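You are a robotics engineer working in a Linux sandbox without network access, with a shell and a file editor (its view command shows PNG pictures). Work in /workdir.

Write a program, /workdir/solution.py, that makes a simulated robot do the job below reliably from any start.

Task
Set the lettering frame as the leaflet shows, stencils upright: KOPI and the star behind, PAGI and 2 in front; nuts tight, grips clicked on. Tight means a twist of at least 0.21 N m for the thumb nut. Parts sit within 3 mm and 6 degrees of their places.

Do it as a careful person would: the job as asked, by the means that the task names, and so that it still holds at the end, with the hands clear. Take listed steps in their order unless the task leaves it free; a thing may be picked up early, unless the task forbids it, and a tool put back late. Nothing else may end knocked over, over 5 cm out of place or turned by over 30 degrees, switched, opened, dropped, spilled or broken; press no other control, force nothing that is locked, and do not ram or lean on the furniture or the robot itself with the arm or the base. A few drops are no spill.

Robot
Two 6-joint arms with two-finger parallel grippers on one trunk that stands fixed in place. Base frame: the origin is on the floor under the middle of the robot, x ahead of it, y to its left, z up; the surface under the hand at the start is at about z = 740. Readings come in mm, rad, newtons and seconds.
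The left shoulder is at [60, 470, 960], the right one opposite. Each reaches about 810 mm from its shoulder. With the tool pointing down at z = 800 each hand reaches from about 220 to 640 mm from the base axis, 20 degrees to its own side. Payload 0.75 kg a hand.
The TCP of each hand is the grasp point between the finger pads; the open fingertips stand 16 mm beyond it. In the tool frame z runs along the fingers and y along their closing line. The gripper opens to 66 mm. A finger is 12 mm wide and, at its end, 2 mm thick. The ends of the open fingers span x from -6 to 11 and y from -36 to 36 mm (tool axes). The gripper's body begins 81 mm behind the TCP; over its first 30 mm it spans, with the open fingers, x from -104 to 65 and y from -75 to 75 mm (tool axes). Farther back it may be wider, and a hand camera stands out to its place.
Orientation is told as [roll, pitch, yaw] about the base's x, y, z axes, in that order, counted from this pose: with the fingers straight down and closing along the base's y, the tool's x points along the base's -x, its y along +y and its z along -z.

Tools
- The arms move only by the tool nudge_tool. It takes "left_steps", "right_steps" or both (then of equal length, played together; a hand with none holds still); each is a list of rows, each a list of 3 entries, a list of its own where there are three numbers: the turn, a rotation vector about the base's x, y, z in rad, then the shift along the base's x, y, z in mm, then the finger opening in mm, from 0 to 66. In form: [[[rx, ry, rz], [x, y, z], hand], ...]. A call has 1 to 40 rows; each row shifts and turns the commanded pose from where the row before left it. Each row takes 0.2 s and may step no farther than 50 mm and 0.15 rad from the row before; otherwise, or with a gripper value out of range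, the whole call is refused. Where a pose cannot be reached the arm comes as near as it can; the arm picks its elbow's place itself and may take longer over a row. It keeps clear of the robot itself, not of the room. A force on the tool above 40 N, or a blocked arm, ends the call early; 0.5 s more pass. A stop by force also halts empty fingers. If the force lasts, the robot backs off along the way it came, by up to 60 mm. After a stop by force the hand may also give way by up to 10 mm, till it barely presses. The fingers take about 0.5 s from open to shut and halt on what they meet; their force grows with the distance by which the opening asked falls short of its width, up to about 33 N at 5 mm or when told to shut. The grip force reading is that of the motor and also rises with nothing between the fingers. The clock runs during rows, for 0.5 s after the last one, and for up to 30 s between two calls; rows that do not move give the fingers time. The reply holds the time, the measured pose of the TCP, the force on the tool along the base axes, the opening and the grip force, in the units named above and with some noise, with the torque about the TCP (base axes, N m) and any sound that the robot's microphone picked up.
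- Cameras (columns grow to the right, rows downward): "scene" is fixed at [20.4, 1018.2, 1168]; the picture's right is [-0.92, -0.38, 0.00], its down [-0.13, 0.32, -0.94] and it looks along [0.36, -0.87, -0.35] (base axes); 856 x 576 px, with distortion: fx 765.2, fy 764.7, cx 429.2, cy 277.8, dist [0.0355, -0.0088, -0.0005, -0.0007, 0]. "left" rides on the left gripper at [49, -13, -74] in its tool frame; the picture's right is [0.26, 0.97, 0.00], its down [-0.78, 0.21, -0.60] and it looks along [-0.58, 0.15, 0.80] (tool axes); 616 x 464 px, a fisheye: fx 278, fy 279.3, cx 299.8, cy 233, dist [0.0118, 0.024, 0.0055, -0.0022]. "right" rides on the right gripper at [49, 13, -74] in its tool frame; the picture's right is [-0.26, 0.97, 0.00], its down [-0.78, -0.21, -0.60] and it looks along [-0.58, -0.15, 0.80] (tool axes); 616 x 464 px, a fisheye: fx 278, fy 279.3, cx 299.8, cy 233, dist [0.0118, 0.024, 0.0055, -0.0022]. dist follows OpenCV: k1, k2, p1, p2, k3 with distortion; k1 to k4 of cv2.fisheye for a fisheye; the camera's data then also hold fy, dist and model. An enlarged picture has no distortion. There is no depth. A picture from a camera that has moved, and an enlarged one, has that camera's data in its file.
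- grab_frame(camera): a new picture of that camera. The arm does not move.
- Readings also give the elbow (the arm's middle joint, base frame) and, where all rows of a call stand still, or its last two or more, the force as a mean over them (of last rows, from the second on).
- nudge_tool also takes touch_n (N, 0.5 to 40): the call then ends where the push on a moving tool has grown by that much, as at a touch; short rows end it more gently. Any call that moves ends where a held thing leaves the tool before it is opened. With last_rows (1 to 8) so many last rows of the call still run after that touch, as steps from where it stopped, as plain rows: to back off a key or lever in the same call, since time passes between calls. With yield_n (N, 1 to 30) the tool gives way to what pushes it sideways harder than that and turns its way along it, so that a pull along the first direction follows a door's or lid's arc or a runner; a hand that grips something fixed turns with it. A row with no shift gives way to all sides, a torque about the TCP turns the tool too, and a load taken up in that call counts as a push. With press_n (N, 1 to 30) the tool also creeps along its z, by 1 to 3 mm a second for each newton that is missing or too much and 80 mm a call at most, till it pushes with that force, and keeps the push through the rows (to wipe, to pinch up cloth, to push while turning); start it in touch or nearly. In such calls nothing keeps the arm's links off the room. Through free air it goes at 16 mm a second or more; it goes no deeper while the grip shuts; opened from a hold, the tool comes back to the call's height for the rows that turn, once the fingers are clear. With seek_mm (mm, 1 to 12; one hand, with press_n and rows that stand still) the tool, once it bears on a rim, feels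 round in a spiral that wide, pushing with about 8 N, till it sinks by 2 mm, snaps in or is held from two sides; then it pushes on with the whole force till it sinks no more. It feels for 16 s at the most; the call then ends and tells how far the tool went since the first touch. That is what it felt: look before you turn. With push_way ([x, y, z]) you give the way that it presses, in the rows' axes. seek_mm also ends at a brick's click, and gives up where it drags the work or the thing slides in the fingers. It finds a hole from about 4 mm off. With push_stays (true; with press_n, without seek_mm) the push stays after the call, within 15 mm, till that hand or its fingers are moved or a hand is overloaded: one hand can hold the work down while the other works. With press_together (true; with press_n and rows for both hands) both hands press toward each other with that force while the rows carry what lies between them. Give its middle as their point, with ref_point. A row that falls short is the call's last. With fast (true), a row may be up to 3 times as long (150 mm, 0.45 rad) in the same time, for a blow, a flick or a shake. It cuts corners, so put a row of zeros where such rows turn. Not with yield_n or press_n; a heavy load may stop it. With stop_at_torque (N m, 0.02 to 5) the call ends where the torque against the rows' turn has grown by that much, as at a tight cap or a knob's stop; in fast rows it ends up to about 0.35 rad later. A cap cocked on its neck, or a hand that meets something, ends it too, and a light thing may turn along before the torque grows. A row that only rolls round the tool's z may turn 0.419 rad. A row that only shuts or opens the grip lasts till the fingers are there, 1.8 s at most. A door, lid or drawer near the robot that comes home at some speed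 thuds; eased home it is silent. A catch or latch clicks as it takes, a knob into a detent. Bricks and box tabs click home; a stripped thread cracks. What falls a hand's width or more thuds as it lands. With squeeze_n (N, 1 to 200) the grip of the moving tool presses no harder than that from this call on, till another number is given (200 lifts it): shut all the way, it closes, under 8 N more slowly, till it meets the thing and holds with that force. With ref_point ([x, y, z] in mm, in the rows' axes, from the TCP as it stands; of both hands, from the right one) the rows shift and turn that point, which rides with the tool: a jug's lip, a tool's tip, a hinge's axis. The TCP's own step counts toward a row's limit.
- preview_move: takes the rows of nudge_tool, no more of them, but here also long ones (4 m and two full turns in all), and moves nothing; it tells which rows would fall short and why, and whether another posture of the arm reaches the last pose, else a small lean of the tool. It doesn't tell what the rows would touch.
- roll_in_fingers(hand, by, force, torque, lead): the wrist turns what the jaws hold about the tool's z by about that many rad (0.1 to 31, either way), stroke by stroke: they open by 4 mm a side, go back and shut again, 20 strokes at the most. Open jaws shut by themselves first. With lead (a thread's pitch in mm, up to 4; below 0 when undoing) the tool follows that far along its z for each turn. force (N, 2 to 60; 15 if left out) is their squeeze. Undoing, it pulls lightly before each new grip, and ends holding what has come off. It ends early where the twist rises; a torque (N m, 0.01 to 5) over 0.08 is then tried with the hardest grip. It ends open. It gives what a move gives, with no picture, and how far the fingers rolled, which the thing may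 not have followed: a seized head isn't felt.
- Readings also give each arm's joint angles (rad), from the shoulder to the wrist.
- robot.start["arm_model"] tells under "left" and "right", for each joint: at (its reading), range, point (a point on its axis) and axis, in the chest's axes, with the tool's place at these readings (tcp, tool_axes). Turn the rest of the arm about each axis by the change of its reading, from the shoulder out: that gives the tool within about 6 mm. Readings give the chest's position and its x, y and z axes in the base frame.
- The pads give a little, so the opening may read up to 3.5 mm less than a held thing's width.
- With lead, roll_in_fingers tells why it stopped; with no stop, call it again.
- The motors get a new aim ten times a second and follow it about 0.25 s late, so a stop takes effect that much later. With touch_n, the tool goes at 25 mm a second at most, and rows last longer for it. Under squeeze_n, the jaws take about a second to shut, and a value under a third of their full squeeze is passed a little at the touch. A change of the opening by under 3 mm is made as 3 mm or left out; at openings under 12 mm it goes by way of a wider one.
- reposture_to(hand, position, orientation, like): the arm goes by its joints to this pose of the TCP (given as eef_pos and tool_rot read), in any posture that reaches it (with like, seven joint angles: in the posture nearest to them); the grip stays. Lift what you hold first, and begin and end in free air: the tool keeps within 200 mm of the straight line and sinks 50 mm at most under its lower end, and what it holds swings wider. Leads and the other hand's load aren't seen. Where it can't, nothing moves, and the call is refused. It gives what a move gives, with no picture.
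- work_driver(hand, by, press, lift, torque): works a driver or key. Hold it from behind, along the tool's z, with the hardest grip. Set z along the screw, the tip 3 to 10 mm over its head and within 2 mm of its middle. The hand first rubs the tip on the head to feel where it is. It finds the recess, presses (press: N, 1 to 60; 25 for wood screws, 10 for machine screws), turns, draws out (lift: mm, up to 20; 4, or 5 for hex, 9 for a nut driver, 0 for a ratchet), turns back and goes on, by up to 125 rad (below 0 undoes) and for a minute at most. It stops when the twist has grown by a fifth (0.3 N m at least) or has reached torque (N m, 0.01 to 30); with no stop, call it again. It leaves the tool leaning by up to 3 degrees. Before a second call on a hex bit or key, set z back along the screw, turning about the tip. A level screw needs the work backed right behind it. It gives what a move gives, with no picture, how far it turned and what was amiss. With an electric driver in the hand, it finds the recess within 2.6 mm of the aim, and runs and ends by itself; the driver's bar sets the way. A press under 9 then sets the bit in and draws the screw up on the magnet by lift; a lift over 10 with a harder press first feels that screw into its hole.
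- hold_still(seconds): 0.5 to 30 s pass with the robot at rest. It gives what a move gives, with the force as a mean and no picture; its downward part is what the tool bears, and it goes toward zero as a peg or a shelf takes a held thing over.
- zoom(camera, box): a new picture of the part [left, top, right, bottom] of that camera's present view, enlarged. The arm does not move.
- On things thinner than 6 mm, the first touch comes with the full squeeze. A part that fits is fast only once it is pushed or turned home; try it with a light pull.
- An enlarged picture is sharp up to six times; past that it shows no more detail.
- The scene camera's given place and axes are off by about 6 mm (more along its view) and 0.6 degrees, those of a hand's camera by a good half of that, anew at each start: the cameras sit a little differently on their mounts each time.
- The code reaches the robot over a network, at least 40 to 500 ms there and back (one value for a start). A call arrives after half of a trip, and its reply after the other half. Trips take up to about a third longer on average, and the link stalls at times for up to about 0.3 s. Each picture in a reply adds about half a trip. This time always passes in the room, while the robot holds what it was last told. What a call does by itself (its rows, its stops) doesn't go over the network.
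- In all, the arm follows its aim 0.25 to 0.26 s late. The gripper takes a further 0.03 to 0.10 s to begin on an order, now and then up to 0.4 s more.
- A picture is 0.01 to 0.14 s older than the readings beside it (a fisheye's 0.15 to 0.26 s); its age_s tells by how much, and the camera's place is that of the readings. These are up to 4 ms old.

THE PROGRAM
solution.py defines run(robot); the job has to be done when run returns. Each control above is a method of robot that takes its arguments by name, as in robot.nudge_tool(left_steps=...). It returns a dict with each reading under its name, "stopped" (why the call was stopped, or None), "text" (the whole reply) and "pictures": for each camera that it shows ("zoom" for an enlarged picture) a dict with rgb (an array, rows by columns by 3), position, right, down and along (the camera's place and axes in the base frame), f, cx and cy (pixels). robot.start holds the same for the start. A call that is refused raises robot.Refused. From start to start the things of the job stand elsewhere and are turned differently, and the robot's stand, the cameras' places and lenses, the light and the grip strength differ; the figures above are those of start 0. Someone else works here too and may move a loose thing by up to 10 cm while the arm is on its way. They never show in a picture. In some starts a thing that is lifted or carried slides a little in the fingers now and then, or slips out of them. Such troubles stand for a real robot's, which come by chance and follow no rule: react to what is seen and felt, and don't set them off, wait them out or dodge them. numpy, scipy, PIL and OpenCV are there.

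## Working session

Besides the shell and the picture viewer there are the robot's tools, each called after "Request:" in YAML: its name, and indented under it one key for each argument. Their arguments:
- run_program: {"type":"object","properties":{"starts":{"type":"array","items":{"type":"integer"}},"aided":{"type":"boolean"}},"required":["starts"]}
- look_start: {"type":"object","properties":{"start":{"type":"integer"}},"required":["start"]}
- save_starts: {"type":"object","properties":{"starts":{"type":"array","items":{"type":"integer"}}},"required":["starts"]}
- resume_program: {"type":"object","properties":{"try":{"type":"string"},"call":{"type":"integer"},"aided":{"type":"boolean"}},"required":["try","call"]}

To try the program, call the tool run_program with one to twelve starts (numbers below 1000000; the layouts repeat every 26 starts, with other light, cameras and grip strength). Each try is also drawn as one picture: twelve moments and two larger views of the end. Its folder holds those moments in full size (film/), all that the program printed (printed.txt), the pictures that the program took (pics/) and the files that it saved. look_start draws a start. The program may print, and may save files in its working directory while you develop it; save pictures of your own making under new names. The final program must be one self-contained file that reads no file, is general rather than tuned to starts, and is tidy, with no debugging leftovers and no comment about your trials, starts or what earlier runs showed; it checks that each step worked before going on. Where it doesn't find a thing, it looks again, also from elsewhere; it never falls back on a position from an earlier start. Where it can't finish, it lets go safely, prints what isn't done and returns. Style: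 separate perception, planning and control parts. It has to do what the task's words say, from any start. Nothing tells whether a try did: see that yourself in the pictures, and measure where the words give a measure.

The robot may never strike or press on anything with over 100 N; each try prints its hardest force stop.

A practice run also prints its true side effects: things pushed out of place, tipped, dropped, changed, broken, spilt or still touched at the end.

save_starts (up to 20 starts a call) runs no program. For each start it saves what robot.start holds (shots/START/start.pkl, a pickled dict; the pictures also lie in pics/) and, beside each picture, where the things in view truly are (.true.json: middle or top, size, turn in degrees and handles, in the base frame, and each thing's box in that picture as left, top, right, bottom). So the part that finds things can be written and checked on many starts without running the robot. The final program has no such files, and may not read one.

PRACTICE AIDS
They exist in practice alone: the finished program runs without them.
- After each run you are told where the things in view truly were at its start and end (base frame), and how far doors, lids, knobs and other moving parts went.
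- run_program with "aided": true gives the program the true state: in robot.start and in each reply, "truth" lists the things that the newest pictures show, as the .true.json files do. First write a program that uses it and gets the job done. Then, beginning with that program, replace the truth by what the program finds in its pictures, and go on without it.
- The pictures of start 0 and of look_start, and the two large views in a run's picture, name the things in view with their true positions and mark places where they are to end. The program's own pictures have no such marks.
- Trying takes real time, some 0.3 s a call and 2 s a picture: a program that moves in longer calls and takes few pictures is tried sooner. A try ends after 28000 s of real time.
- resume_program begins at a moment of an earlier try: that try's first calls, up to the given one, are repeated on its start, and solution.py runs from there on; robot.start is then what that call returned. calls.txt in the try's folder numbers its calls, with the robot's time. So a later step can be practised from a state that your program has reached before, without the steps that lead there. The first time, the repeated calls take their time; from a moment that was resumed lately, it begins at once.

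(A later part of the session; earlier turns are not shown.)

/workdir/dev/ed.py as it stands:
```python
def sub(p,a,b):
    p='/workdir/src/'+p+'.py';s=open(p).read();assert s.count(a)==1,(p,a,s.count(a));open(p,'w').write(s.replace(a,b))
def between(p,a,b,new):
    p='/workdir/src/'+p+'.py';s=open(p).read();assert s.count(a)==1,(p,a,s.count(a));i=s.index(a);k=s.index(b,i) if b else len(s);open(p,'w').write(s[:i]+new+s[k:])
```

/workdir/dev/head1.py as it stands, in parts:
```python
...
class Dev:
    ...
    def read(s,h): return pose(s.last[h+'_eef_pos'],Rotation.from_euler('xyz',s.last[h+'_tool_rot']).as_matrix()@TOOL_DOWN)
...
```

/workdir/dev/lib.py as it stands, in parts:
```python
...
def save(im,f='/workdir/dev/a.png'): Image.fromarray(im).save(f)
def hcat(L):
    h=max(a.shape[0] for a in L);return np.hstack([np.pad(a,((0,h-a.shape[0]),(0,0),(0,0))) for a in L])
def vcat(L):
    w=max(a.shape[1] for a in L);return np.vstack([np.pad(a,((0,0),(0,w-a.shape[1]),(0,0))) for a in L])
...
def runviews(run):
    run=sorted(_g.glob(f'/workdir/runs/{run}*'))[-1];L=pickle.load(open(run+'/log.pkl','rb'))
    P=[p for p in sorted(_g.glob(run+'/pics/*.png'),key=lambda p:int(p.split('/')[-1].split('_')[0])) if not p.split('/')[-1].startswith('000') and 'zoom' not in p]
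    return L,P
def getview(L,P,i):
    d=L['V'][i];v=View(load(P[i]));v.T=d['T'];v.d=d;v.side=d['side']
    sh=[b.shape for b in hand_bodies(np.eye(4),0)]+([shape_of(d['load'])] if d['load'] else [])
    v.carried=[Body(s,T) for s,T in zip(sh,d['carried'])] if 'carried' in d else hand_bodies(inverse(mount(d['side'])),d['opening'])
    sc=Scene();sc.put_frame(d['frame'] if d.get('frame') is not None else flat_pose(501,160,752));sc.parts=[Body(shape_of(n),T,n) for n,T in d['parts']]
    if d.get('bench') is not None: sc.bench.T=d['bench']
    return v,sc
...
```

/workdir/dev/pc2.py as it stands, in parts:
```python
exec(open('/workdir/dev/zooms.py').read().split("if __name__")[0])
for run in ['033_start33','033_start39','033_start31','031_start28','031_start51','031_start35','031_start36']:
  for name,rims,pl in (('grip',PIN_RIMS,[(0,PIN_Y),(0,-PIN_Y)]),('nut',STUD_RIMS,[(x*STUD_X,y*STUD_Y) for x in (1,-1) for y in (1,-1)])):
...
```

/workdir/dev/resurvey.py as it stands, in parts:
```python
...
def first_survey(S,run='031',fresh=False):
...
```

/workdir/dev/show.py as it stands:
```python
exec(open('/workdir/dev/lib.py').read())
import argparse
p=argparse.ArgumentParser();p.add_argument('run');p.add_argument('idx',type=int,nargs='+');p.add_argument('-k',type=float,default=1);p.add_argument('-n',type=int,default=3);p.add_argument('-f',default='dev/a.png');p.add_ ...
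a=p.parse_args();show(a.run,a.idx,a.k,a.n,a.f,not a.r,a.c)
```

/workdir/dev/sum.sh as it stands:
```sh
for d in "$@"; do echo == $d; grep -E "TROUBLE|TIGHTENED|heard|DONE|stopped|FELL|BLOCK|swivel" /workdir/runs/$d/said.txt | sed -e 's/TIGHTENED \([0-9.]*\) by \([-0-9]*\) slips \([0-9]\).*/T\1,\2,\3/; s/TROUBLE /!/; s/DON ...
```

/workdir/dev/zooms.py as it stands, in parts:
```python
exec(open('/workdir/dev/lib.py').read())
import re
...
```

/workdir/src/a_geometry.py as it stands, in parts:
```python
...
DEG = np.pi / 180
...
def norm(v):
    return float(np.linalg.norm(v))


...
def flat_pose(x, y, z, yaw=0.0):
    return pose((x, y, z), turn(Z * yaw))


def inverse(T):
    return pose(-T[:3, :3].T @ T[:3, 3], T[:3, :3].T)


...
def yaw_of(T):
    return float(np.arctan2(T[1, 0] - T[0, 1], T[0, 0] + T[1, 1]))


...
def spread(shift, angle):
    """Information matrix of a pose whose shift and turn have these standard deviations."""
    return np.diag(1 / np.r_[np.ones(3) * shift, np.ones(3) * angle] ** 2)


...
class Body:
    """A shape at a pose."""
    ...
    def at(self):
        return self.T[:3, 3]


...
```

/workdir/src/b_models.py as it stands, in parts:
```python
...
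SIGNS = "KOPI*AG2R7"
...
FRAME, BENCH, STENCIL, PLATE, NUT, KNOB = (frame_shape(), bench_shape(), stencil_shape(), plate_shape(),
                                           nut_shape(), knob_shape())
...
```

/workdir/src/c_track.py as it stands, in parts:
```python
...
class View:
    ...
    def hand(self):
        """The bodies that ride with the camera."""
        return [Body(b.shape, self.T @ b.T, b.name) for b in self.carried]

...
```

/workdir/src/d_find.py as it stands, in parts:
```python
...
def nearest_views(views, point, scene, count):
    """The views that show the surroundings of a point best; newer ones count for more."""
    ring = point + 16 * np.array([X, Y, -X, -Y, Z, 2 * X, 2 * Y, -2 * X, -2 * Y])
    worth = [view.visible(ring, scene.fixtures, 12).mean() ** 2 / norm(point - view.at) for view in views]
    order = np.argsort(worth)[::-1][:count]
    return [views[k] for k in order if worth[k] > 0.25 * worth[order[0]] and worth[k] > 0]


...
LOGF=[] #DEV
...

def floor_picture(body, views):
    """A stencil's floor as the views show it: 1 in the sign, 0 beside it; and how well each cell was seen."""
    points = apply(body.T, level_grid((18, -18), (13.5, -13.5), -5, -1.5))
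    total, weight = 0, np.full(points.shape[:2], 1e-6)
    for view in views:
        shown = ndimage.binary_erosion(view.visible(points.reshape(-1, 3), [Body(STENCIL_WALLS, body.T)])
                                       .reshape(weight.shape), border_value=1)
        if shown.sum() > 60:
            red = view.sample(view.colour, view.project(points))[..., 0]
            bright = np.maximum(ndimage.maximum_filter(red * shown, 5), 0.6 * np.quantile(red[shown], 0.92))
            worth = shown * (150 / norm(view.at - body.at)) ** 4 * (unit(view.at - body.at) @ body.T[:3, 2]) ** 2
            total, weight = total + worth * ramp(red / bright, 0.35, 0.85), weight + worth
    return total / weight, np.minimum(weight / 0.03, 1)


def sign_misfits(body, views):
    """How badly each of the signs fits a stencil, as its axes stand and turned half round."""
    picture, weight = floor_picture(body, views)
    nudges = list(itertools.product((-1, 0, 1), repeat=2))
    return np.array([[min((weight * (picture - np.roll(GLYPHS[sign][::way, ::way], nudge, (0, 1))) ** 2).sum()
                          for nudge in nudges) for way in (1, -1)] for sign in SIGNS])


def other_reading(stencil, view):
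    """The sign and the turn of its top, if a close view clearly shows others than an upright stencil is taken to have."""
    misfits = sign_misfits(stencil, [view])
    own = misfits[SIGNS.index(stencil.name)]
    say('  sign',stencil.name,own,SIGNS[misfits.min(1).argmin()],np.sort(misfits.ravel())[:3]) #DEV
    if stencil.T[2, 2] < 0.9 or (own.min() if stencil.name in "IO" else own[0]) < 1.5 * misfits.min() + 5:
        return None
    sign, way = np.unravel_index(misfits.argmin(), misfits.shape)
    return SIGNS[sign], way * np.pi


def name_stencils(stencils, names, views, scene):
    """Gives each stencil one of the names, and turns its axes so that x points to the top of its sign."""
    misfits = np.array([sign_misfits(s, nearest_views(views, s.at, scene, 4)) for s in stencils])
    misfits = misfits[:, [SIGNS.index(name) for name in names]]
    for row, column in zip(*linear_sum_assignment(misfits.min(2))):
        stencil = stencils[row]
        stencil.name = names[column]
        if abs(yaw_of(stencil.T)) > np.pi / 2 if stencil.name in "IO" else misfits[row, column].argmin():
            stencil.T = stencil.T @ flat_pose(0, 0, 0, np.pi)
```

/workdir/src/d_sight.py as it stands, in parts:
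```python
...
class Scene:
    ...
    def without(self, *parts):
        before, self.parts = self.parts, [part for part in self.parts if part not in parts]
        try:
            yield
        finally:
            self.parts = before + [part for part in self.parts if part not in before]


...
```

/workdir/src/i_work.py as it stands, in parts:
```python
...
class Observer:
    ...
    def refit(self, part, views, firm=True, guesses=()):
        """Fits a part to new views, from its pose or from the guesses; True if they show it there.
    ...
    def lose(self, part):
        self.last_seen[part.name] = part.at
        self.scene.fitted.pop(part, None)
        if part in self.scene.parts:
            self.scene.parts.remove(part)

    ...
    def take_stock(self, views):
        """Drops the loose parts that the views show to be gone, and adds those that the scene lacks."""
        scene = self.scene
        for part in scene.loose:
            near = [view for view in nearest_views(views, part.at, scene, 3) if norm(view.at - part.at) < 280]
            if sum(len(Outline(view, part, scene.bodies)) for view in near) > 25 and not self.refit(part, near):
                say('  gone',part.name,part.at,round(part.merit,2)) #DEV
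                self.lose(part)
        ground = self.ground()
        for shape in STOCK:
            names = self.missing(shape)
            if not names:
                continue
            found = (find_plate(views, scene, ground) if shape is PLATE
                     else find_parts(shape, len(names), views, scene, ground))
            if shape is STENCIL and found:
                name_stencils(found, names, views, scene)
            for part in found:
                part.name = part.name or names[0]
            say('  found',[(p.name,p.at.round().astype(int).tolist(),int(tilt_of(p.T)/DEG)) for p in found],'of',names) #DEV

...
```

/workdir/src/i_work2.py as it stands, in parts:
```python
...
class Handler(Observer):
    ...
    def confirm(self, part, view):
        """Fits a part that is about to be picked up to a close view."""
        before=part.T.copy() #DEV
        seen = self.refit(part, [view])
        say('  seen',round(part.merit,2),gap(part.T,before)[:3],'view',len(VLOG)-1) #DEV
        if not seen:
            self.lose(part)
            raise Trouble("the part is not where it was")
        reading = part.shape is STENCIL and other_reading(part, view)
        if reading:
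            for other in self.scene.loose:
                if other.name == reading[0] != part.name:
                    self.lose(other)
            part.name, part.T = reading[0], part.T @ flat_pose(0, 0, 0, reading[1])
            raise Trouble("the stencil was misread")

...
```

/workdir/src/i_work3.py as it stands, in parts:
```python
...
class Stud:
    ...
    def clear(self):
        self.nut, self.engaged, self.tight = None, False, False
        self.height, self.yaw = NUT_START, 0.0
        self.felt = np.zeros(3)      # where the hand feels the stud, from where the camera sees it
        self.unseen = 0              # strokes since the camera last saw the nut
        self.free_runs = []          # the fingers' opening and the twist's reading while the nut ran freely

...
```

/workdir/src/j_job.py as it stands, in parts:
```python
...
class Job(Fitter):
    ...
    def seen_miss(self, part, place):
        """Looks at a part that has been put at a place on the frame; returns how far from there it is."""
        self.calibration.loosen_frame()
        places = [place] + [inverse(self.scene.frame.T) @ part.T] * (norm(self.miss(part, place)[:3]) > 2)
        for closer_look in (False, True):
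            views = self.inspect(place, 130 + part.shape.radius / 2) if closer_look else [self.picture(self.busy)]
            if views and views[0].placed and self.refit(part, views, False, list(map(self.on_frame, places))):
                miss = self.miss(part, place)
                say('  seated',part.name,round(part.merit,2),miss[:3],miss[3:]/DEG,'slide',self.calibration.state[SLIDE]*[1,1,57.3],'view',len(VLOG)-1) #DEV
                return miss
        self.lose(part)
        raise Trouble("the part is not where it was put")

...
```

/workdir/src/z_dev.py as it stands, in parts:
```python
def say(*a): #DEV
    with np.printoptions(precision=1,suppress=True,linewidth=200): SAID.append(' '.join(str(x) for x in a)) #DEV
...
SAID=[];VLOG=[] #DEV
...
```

```bash
cd /workdir && head -1 runs/033_start39/said.txt | cut -c1-400; grep -A6 "misread" runs/033_start39/said.txt | cut -c1-120; cat > dev/signs.py <<'E'
exec(open('/workdir/dev/lib.py').read())
ims=[]
for run in ['033_start39','033_start31','033_start33','034_start56','034_start72','034_start63','031_start51','031_start36']:
    L,P=runviews(run);n=next(i for i,d in enumerate(L['V']) if d['parts']);V=[getview(L,P,i)[0] for i in range(n)];sc=getview(L,P,n)[1];out=[];row=[]
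    for b in sc.parts:
        if b.shape is not STENCIL: continue
        near=nearest_views(V,b.at,sc,4);m=sign_misfits(b,near);k=SIGNS.index(b.name);own=m[k,0];m[k,0]=1e9
        if b.name in 'IO': m[k]=1e9
        out.append('%s %.0f/%.0f'%(b.name,own,m.min()));p,w=floor_picture(b,near);im=cv2.resize((np.dstack([p*w,p*w,p*w+(1-w)*.5])*255).astype(np.uint8),None,fx=4,fy=4);cv2.putText(im,b.name,(0,12),0,.5,(255,0,0));row.append(np.pad(im,((0,4),(0,4),(0,0))))
    print(run,n,*out);ims.append(hcat(row))
save(vcat(ims))
E
python3 dev/signs.py
```

```text
  [9] right NOT PLACED 0.61 50 8 [-1.3 -1.5 -0.2] [0.4 0.6 0.8]
TROUBLE set_stencil the stencil was misread t 522.0
  [86] right NOT PLACED 0.48 29 4 [-0.4  0.2  0.2] [0.1 0.1 0.1]
  found [('A', [486, -187, 760], 0)] of ['A']
pick A [ 486.  -187.5  760. ] right 40 [-180    0    0] skew 0 cost 7.7 last False t 567.6
  seen 0.79 [-3.9 -2.8 -1.5] view 90
  sign A [ 5.9 66. ] A [ 5.9 55.6 63.2]
  miss [ 0.1 -1.2 -0.9] opening 38.7 grip force 32.7
033_start39 14 I 26/69 I 23/82 * 9/51 7 19/70 P 20/63 2 70/81 K 62/77 R 68/81 P 57/66 O 25/30 G 49/59
033_start31 14 I 9/76 I 4/83 * 14/54 7 42/79 P 15/65 2 69/103 K 28/52 A 79/123 O 35/41 R 49/67 G 50/52 P 40/55
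033_start33 14 I 5/82 I 4/87 * 10/57 7 9/78 P 4/63 2 6/71 K 12/51 A 6/63 O 7/25 G 15/39 R 8/36 P 9/62
034_start56 14 I 3/86 I 3/89 7 7/79 * 7/53 P 6/64 2 4/74 K 4/56 A 3/60 O 7/25 G 4/25 R 7/37 P 6/55
034_start72 14 I 6/86 I 4/89 7 4/77 * 4/61 P 6/65 2 3/72 K 6/54 A 13/58 O 7/25 G 6/28 R 29/54 P 6/33
034_start63 14 I 2/69 I 3/82 * 4/68 P 6/63 7 5/73 K 7/50 2 5/72 A 5/54 P 6/62 G 5/24 O 7/24 R 6/36
031_start51 14 I 3/69
031_start36 14 I 4/82 I 3/86 * 8/54 7 5/77 P 3/62 2 3/75 A 4/59 O 9/25 K 12/61 P 5/56 R 6/35 G 17/40
```

View /workdir/dev/a.png

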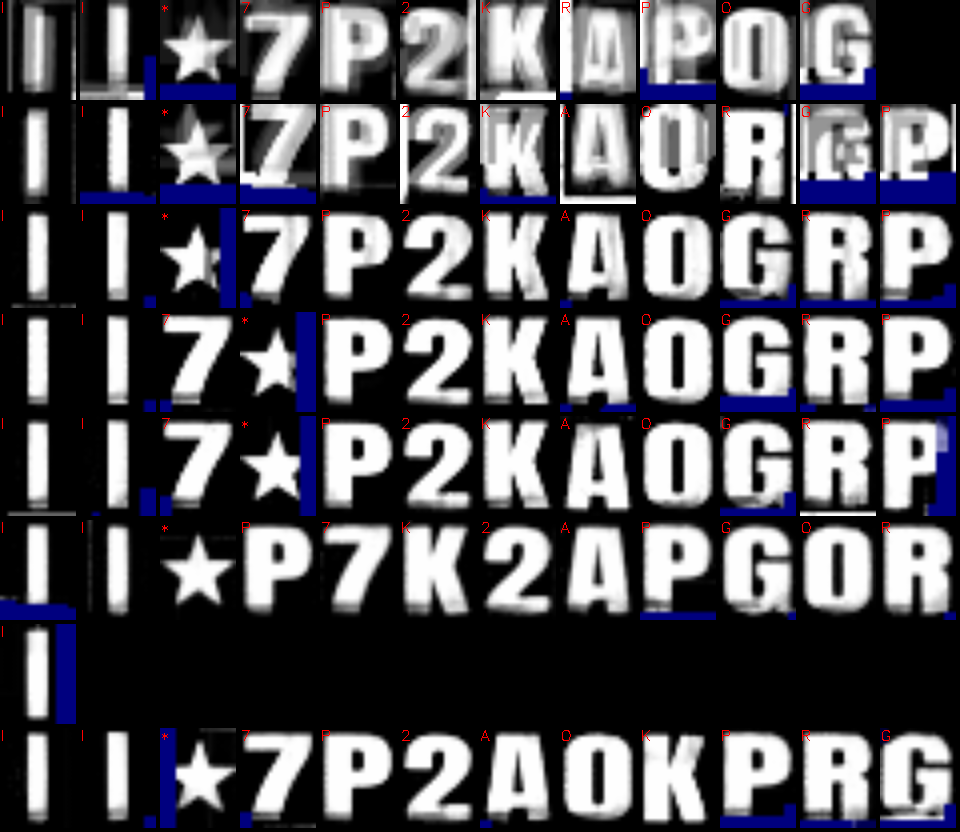

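```bash
cd /workdir && python3 - <<'E'
exec(open('dev/ed.py').read())
sub('d_find','''def floor_picture(body, views):''','''def aligned_views(body, views, scene):
    """Copies of the best views of a body, each moved till the body's outline lies on its edges."""
    near, aligned = nearest_views(views, body.at, scene, 4), []
    for view in map(copy.copy, near):
        probe = Body(body.shape, body.T)
        with scene.without(body):
            merit = refit(probe, [view], scene, spread((3, 3, 1.5), 2 * DEG), starts=2)
        if merit > 0.55:
            view.T = body.T @ inverse(probe.T) @ view.T
            aligned.append(view)
    return aligned or near


def floor_picture(body, views):''')
between('d_find','def other_reading(','def name_stencils','''def other_reading(stencil, view):
    """The sign and the turn of its top, if a close view clearly shows others than an upright stencil is taken to have."""
    misfits = sign_misfits(stencil, [view])
    say('  sign',stencil.name,misfits[SIGNS.index(stencil.name)],SIGNS[misfits.min(1).argmin()],np.sort(misfits.ravel())[:3]) #DEV
    readings = {(SIGNS[sign], 0 if SIGNS[sign] in "IO" else way * np.pi)
                for sign, way in np.argwhere(misfits < 1.5 * misfits.min() + 5)}
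    if stencil.T[2, 2] > 0.9 and len(readings) == 1 and (stencil.name, 0) not in readings:
        return readings.pop()
    return None


''')
sub('d_find','sign_misfits(s, nearest_views(views, s.at, scene, 4))','sign_misfits(s, aligned_views(s, views, scene))')
sub('i_work2','''        reading = part.shape is STENCIL and other_reading(part, view)
        if reading:''','''        self.check_sign(part, view)

    def check_sign(self, part, view):
        reading = part.shape is STENCIL and other_reading(part, view)
        if reading:''')
sub('j_job','''                miss = self.miss(part, place)
                say('  seated\'''','''                self.check_sign(part, views[0])
                miss = self.miss(part, place)
                say('  seated\'''')
E
sed -i 's/near=nearest_views(V,b.at,sc,4)/near=aligned_views(b,V,sc)/' dev/signs.py; time python3 dev/signs.py; cat > dev/signs2.py <<'E'
exec(open('/workdir/dev/lib.py').read())
import re
for run in ['033_start39','033_start31','033_start33','034_start56','034_start72','034_start63']:
    L,P=runviews(run);out=[]
    for s in open(sorted(_g.glob(f'runs/{run}*'))[-1]+'/said.txt'):
        m=re.match(r'  seated (.) .*view (\d+)',s)
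        if not m: continue
        i=int(m[2]);v,sc=getview(L,P,i);b=min((b for b in sc.parts if b.name==m[1]),key=lambda b:norm(b.at-v.hand[0].at))
        with sc.without(b): refit(b,[v],sc,spread((4,4,2.5),5*DEG),starts=4)
        SAID.clear();r=other_reading(b,v);x=sign_misfits(b,[v]);k=SIGNS.index(b.name);own=x[k,0];x[k,0]=1e9
        if b.name in 'IO': x[k]=1e9
        out.append('%s %.0f/%.0f'%(b.name,own,x.min())+(' !!!'+str(r) if r else ''))
    print(run,*out)
E
python3 dev/signs2.py
```

```text
033_start39 14 I 4/84 I 5/81 * 5/61 7 4/75 P 3/61 2 4/72 K 8/51 R 68/5 P 17/64 O 9/23 G 5/21
033_start31 14 I 5/86 I 21/101 * 3/60 7 5/64 P 3/62 2 3/74 K 5/57 A 13/68 O 10/26 R 11/43 G 4/21 P 16/41
033_start33 14 I 6/85 I 3/87 * 10/57 7 6/76 P 4/63 2 5/74 K 6/55 A 6/62 O 7/24 G 9/33 R 26/55 P 6/60
034_start56 14 I 3/87 I 3/90 7 4/77 * 7/53 P 3/62 2 3/76 K 4/55 A 3/60 O 7/24 G 3/20 R 6/36 P 5/54
034_start72 14 I 4/85 I 4/88 7 4/76 * 5/61 P 3/62 2 3/73 K 4/56 A 13/58 O 7/24 G 6/29 R 21/49 P 6/33
034_start63 14 I 5/69 I 3/84 * 5/68 P 4/61 7 6/73 K 6/51 2 6/74 A 5/54 P 6/61 G 5/26 O 7/24 R 7/38
031_start51 14 I 6/69
031_start36 14 I 3/85 I 4/88 * 4/56 7 5/78 P 2/61 2 4/75 A 4/59 O 7/25 K 9/58 P 5/54 R 6/36 G 4/26
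033_start39 * 5/76 I 3/95 I 3/94 P 6/65 O 6/20 K 11/49 2 8/85 I 3/91 G 14/28 A 7/64 P 5/62 P 8/51
033_start31 * 5/61 I 4/79 P 4/52 O 9/23 K 13/44 2 5/58 2 0/0 I 4/41 G 9/25 A 9/57 A 4/56 A 8/48 A 18/69 P 7/66
033_start33 * 5/75 I 3/99 P 7/65 O 8/27 K 11/48 2 6/58 I 126/16 I 3/90 G 10/28 A 12/62 P 3/59
034_start56 * 3/39 I 2/41 P 2/10 O 4/3 K 9/47 2 7/80 I 2/93 I 2/75 G 9/27 A 7/10 P 4/53
034_start72 * 5/76 I 2/94 P 6/64 O 7/28 K 8/60 2 6/82 I 2/95 G 9/25 A 10/60 P 8/64
034_start63 I 3/96 * 3/49 P 2/14 O 9/25 K 9/60 I 4/96 2 10/75 2 8/70 G 12/28 A 11/52 P 5/64
real	0m22.152s
user	0m22.095s
sys	0m0.505s
```

```bash
cd /workdir && python3 - <<'E'
exec(open('dev/ed.py').read())
between('d_find','def name_stencils(','','''def name_stencils(spare_names, views, scene):
    """Deals out their own and the spare names to the loose stencils, and turns their x axes to the tops of the signs."""
    stencils = [part for part in scene.loose if part.shape is STENCIL]
    names = spare_names + [stencil.name for stencil in stencils if stencil.name]
    misfits = np.array([sign_misfits(s, aligned_views(s, views, scene)) for s in stencils])
    misfits = misfits[:, [SIGNS.index(name) for name in names]]
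    misfits[..., 0] -= [[12 * (stencil.name == name) for name in names] for stencil in stencils]
    for row, column in zip(*linear_sum_assignment(misfits.min(2))):
        stencil = stencils[row]
        stencil.name = names[column]
        if abs(yaw_of(stencil.T)) > np.pi / 2 if stencil.name in "IO" else misfits[row, column].argmin():
            stencil.T = stencil.T @ flat_pose(0, 0, 0, np.pi)
''')
sub('i_work','name_stencils(found, names, views, scene)','name_stencils(names, views, scene)')
sub('d_find','''    return aligned or near
''','''    return aligned or ([] if body.name else near)
''')
sub('d_find','''    """Copies of the best views of a body, each moved till the body's outline lies on its edges."""''','''    """Copies of the best views of a body, each moved till the body's outline lies on its edges.

    If none fits, a body that has no name yet gets them as they are.
    """''')
E
sed -n '/^class Body/,/^def /p' src/a_geometry.py; sed -n '/^class Scene/,/^class Sight/p' src/d_sight.py; python3 - <<'E'
exec(open('/workdir/dev/resurvey.py').read().split("if __name__")[0])
j,V=first_survey(39,'033');j.take_stock(V);print([int(v.placed) for v in V]);print(sorted((p.at.round().astype(int).tolist()[:2],p.name,round(yaw_of(p.T)/DEG)) for p in j.scene.parts if p.shape is STENCIL))
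for e in LOGF:
    if e[0] is STENCIL and e[3]<0.66: print(e[1].round(),'hint %.2f merit %.2f'%e[2:4])
a,b=[next(p for p in j.scene.parts if p.name==n) for n in 'IK'];j.lose(b);a.name='K';t=time.process_time();j.take_stock(V[-4:]);print(time.process_time()-t)
print(sorted((p.at.round().astype(int).tolist()[:2],p.name,round(yaw_of(p.T)/DEG)) for p in j.scene.parts if p.shape is STENCIL))
E
python3 dev/show.py 033_start39 8 9 10 11 12 13 -k 0.75
```

```text
class Body:
    """A shape at a pose."""

    def __init__(self, shape, T, name=""):
        self.shape, self.T, self.name = shape, T, name

    @property
    def at(self):
        return self.T[:3, 3]


def cast(bodies, origin, rays):
class Scene:
    """What is known of the things on the bench."""

    def __init__(self):
        self.frame, self.bench = Body(FRAME, np.eye(4), "frame"), Body(BENCH, np.eye(4), "bench")
        self.parts, self.kept_free = [], []
        self.fitted = {}      # the parts that are on the frame, with their poses in its axes

    def put_frame(self, T):
        self.frame.T = T
        for part, place in self.fitted.items():
            part.T = T @ place

    @property
    def loose(self):
        return [part for part in self.parts if part not in self.fitted]

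    @property
    def clamped(self):
        return any(part.shape is PLATE for part in self.fitted)

    @property
    def fixtures(self):
        return [self.frame, self.bench]

    @property
    def bodies(self):
        return self.fixtures + self.parts

    @contextlib.contextmanager
    def without(self, *parts):
        before, self.parts = self.parts, [part for part in self.parts if part not in parts]
        try:
            yield
        finally:
            self.parts = before + [part for part in self.parts if part not in before]


class Sight:
[1, 1, 1, 1, 1, 1, 1, 1, 1, 0, 0, 0, 1, 1]
[([403, -192], 'O', -1), ([403, -121], '2', 0), ([404, -45], 'P', 0), ([480, -115], 'I', -1), ([487, -187], 'A', 0), ([565, -44], 'I', 0), ([566, -114], 'K', 0), ([569, -188], '7', 0), ([631, -31], 'P', 67), ([647, -114], 'G', 0), ([648, -189], '*', 0)]
[ 515. -130.  755.] hint 0.07 merit 0.60
[ 683. -202.  755.] hint 0.05 merit 0.55
[ 518. -112.  755.] hint 0.05 merit 0.63
[ 503. -145.  755.] hint 0.04 merit 0.57
[ 686. -184.  755.] hint 0.04 merit 0.55
[512. -94. 755.] hint 0.03 merit 0.66
[602. -55. 755.] hint 0.03 merit 0.59
32.774862775
[([403, -192], 'O', 0), ([403, -121], '2', 0), ([403, -50], 'P', 0), ([486, -193], 'A', 0), ([489, -115], 'I', -1), ([566, -114], 'K', 0), ([566, -43], 'I', 0), ([569, -188], '7', 0), ([633, -31], 'P', 67), ([648, -114], 'G', 0), ([649, -189], '*', 0)]
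```

View /workdir/dev/a.png

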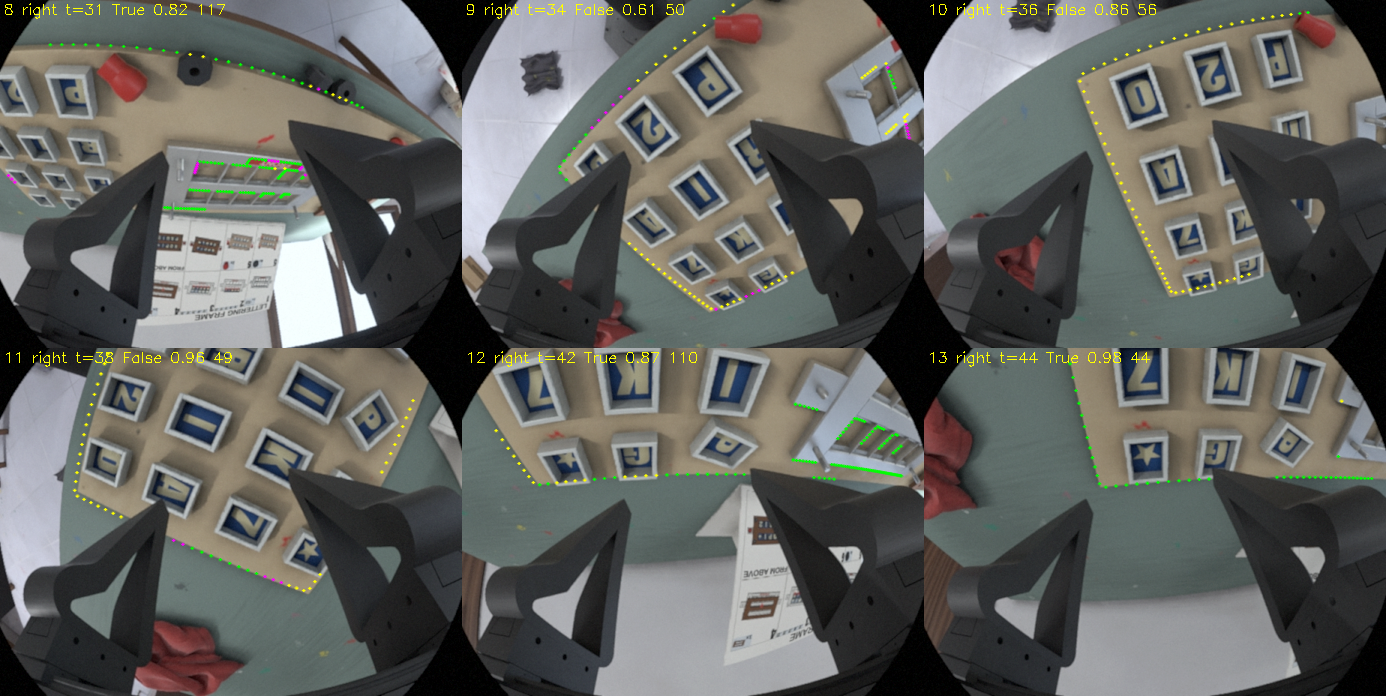

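Request:
run_program:
  starts: [55,58,64,66]

```text
start 55: the program ran to its end; ended at 912 s after 706 calls; force stops 0; side effects: none; picture: runs/035_start55/film.png
truly, at the start (base frame, mm): letter k stencil middle [523.0, -104.0, 760.0], turned -57.0 degrees; letter o stencil middle [347.0, -184.0, 760.0], turned -90.0 degrees; letter p stencil middle [596.0, -40.0, 760.0], turned -90.0 degrees; letter i stencil middle [430.0, -112.0, 760.0], turned -90.0 degrees; star stencil middle [596.0, -184.0, 760.0], turned -90.0 degrees; letter p stencil middle [347.0, -40.0, 760.0], turned -90.0 degrees; letter a stencil middle [430.0, -184.0, 760.0], turned -90.0 degrees; letter g stencil middle [596.0, -112.0, 760.0], turned -90.0 degrees; letter i stencil middle [513.0, -40.0, 760.0], turned -90.0 degrees; number two stencil middle [337.0, -106.0, 760.0], turned 20.0 degrees; clamp plate middle [471.0, 535.0, 765.0], turned 0.0 degrees; thumb nut middle [356.0, 386.0, 760.0], turned 1.0 degrees; thumb nut middle [356.0, 120.0, 760.0], turned -64.0 degrees; thumb nut middle [288.0, 261.0, 754.0], turned 92.0 degrees; thumb nut middle [358.0, 300.0, 760.0], turned 110.0 degrees; lifting grip middle [266.0, 405.0, 753.0], turned -173.0 degrees
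truly, at the end (base frame, mm): letter k stencil middle [540.0, 299.0, 766.0], turned -90.0 degrees; letter o stencil middle [540.0, 255.0, 766.0], turned -90.0 degrees; letter p stencil middle [462.0, 299.0, 766.0], turned -90.0 degrees; letter i stencil middle [540.0, 165.0, 766.0], turned -90.0 degrees; star stencil middle [541.0, 121.0, 766.0], turned -90.0 degrees; letter p stencil middle [540.0, 210.0, 766.0], turned -90.0 degrees; letter a stencil middle [463.0, 254.0, 766.0], turned -90.0 degrees; letter g stencil middle [463.0, 210.0, 766.0], turned -90.0 degrees; letter i stencil middle [463.0, 166.0, 766.0], turned -90.0 degrees; number two stencil middle [463.0, 120.0, 766.0], turned -90.0 degrees; clamp plate middle [459.0, 534.0, 765.0], turned 0.0 degrees; thumb nut middle [356.0, 386.0, 760.0], turned 1.0 degrees; thumb nut middle [356.0, 120.0, 760.0], turned -64.0 degrees; thumb nut middle [288.0, 261.0, 754.0], turned 92.0 degrees; thumb nut middle [358.0, 300.0, 760.0], turned 110.0 degrees; lifting grip middle [266.0, 405.0, 753.0], turned -173.0 degrees
FAILED Trouble('the plate does not go over the studs') ['the front row']
troubles 12 bugs 0 MB 459

start 58: the program ran to its end; ended at 2210 s after 1121 calls; force stops 0; side effects: lf nut2 on the floor; picture: runs/035_start58/film.png
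truly, at the start (base frame, mm): letter k stencil middle [513.0, -162.0, 760.0], turned -90.0 degrees; letter o stencil middle [347.0, -234.0, 760.0], turned -90.0 degrees; letter p stencil middle [596.0, -90.0, 760.0], turned -90.0 degrees; letter i stencil middle [430.0, -162.0, 760.0], turned -90.0 degrees; star stencil middle [596.0, -253.0, 760.0], turned -89.0 degrees; letter p stencil middle [347.0, -90.0, 760.0], turned -90.0 degrees; letter a stencil middle [430.0, -234.0, 760.0], turned -90.0 degrees; letter g stencil middle [596.0, -162.0, 760.0], turned -90.0 degrees; letter i stencil middle [513.0, -90.0, 760.0], turned -90.0 degrees; number two stencil middle [347.0, -162.0, 760.0], turned -90.0 degrees; clamp plate middle [471.0, 485.0, 765.0], turned 0.0 degrees; thumb nut middle [353.0, 260.0, 760.0], turned -90.0 degrees; thumb nut middle [288.0, 237.0, 754.0], turned 76.0 degrees; thumb nut middle [308.0, 110.0, 760.0], turned 93.0 degrees; thumb nut middle [351.0, 165.0, 760.0], turned -159.0 degrees; lifting grip middle [280.0, 296.0, 753.0], turned -173.0 degrees
truly, at the end (base frame, mm): letter k stencil middle [489.0, 254.0, 766.0], turned -89.0 degrees; letter o stencil middle [490.0, 209.0, 766.0], turned -89.0 degrees; letter p stencil middle [411.0, 252.0, 766.0], turned -89.0 degrees; letter i stencil middle [492.0, 121.0, 766.0], turned -88.0 degrees; star stencil middle [493.0, 77.0, 766.0], turned -89.0 degrees; letter p stencil middle [491.0, 165.0, 766.0], turned -89.0 degrees; letter a stencil middle [412.0, 208.0, 766.0], turned -88.0 degrees; letter g stencil middle [413.0, 163.0, 766.0], turned -89.0 degrees; letter i stencil middle [414.0, 118.0, 766.0], turned 92.0 degrees; number two stencil middle [415.0, 74.0, 766.0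], turned -88.0 degrees; clamp plate middle [450.0, 163.0, 779.0], turned 91.0 degrees; thumb nut middle [514.0, 298.0, 792.0], turned 5.0 degrees; thumb nut middle [382.0, 294.0, 792.0], turned 6.0 degrees; lifting grip middle [280.0, 296.0, 753.0], turned -173.0 degrees; lifting grip middle [351.0, 353.0, 772.0], turned -147.0 degrees; red t-shirt middle [510.0, -537.0, 766.0], its own corners (two of the hem, then the upper outer ends) [[503.0, -555.0, 741.0], [561.0, -521.0, 741.0], [597.0, -499.0, 745.0], [437.0, -603.0, 741.0]], the middle of its top edge [625.0, -536.0, 741.0], 24% lying open
FAILED OutOfReach('no grip reaches') ['the clamp plate']
troubles 16 bugs 0 MB 718

start 64: the program ran to its end; ended at 2489 s after 1541 calls; force stops 0; side effects: none; picture: runs/035_start64/film.png
truly, at the start (base frame, mm): letter k stencil middle [563.0, -212.0, 760.0], turned -90.0 degrees; letter o stencil middle [411.0, -298.0, 760.0], turned -16.0 degrees; letter p stencil middle [646.0, -140.0, 760.0], turned -90.0 degrees; letter i stencil middle [480.0, -212.0, 760.0], turned -90.0 degrees; star stencil middle [646.0, -284.0, 760.0], turned -90.0 degrees; letter p stencil middle [397.0, -140.0, 760.0], turned -90.0 degrees; letter a stencil middle [480.0, -284.0, 760.0], turned -90.0 degrees; letter g stencil middle [646.0, -212.0, 760.0], turned -90.0 degrees; letter i stencil middle [563.0, -140.0, 760.0], turned -90.0 degrees; number two stencil middle [397.0, -212.0, 760.0], turned -90.0 degrees; clamp plate middle [521.0, 435.0, 765.0], turned 0.0 degrees; thumb nut middle [343.0, 124.0, 751.0], turned 149.0 degrees; thumb nut middle [429.0, -71.0, 760.0], turned -86.0 degrees; thumb nut middle [403.0, 78.0, 760.0], turned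 -90.0 degrees; thumb nut middle [345.0, 46.0, 751.0], turned 112.0 degrees; lifting grip middle [376.0, 234.0, 765.0], turned -76.0 degrees
truly, at the end (base frame, mm): letter k stencil middle [574.0, 188.0, 766.0], turned -91.0 degrees; letter o stencil middle [574.0, 143.0, 766.0], turned -90.0 degrees; letter p stencil middle [496.0, 189.0, 766.0], turned -91.0 degrees; letter i stencil middle [573.0, 55.0, 766.0], turned -91.0 degrees; star stencil middle [572.0, 10.0, 766.0], turned -90.0 degrees; letter p stencil middle [573.0, 99.0, 766.0], turned -90.0 degrees; letter a stencil middle [496.0, 144.0, 766.0], turned -90.0 degrees; letter g stencil middle [496.0, 99.0, 766.0], turned -90.0 degrees; letter i stencil middle [495.0, 55.0, 766.0], turned -90.0 degrees; number two stencil middle [495.0, 11.0, 766.0], turned -90.0 degrees; clamp plate middle [535.0, 99.0, 779.0], turned 89.0 degrees; thumb nut middle [467.0, -32.0, 792.0], turned -85.0 degrees; thumb nut middle [599.0, -33.0, 792.0], turned -15.0 degrees; thumb nut middle [601.0, 231.0, 792.0], turned 82.0 degrees; thumb nut middle [469.0, 232.0, 792.0], turned -122.0 degrees; lifting grip middle [533.0, -73.0, 782.0], turned 82.0 degrees
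OK troubles 3 bugs 0 MB 461

start 66: the program ran to its end; ended at 2985 s after 1571 calls; force stops 0; side effects: none; picture: runs/035_start66/film.png
truly, at the start (base frame, mm): letter k stencil middle [543.0, -202.0, 760.0], turned 9.0 degrees; letter o stencil middle [397.0, -284.0, 760.0], turned -90.0 degrees; letter p stencil middle [646.0, -140.0, 760.0], turned -90.0 degrees; letter i stencil middle [480.0, -212.0, 760.0], turned -90.0 degrees; star stencil middle [646.0, -284.0, 760.0], turned -90.0 degrees; letter p stencil middle [397.0, -140.0, 760.0], turned -90.0 degrees; letter a stencil middle [480.0, -284.0, 760.0], turned -90.0 degrees; letter g stencil middle [646.0, -212.0, 760.0], turned -90.0 degrees; letter i stencil middle [563.0, -140.0, 760.0], turned -90.0 degrees; number two stencil middle [397.0, -212.0, 760.0], turned -90.0 degrees; clamp plate middle [521.0, 435.0, 765.0], turned 0.0 degrees; thumb nut middle [368.0, 198.0, 760.0], turned -98.0 degrees; thumb nut middle [393.0, 137.0, 760.0], turned -30.0 degrees; thumb nut middle [403.0, 78.0, 760.0], turned -90.0 degrees; thumb nut middle [403.0, 12.0, 760.0], turned -90.0 degrees; lifting grip middle [430.0, 275.0, 765.0], turned 71.0 degrees
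truly, at the end (base frame, mm): letter k stencil middle [572.0, 186.0, 766.0], turned -92.0 degrees; letter o stencil middle [570.0, 142.0, 766.0], turned -91.0 degrees; letter p stencil middle [494.0, 188.0, 766.0], turned -91.0 degrees; letter i stencil middle [569.0, 52.0, 766.0], turned -91.0 degrees; star stencil middle [568.0, 8.0, 766.0], turned -90.0 degrees; letter p stencil middle [569.0, 97.0, 766.0], turned -91.0 degrees; letter a stencil middle [493.0, 143.0, 766.0], turned -91.0 degrees; letter g stencil middle [492.0, 98.0, 766.0], turned -91.0 degrees; letter i stencil middle [492.0, 54.0, 766.0], turned -91.0 degrees; number two stencil middle [491.0, 10.0, 766.0], turned -91.0 degrees; clamp plate middle [531.0, 98.0, 779.0], turned 89.0 degrees; thumb nut middle [462.0, -33.0, 792.0], turned 178.0 degrees; thumb nut middle [600.0, 228.0, 792.0], turned 40.0 degrees; thumb nut middle [468.0, 231.0, 792.0], turned -28.0 degrees; thumb nut middle [594.0, -36.0, 792.0], turned 166.0 degrees; lifting grip middle [535.0, 270.0, 782.0], turned -91.0 degrees
OK troubles 8 bugs 0 MB 603
```

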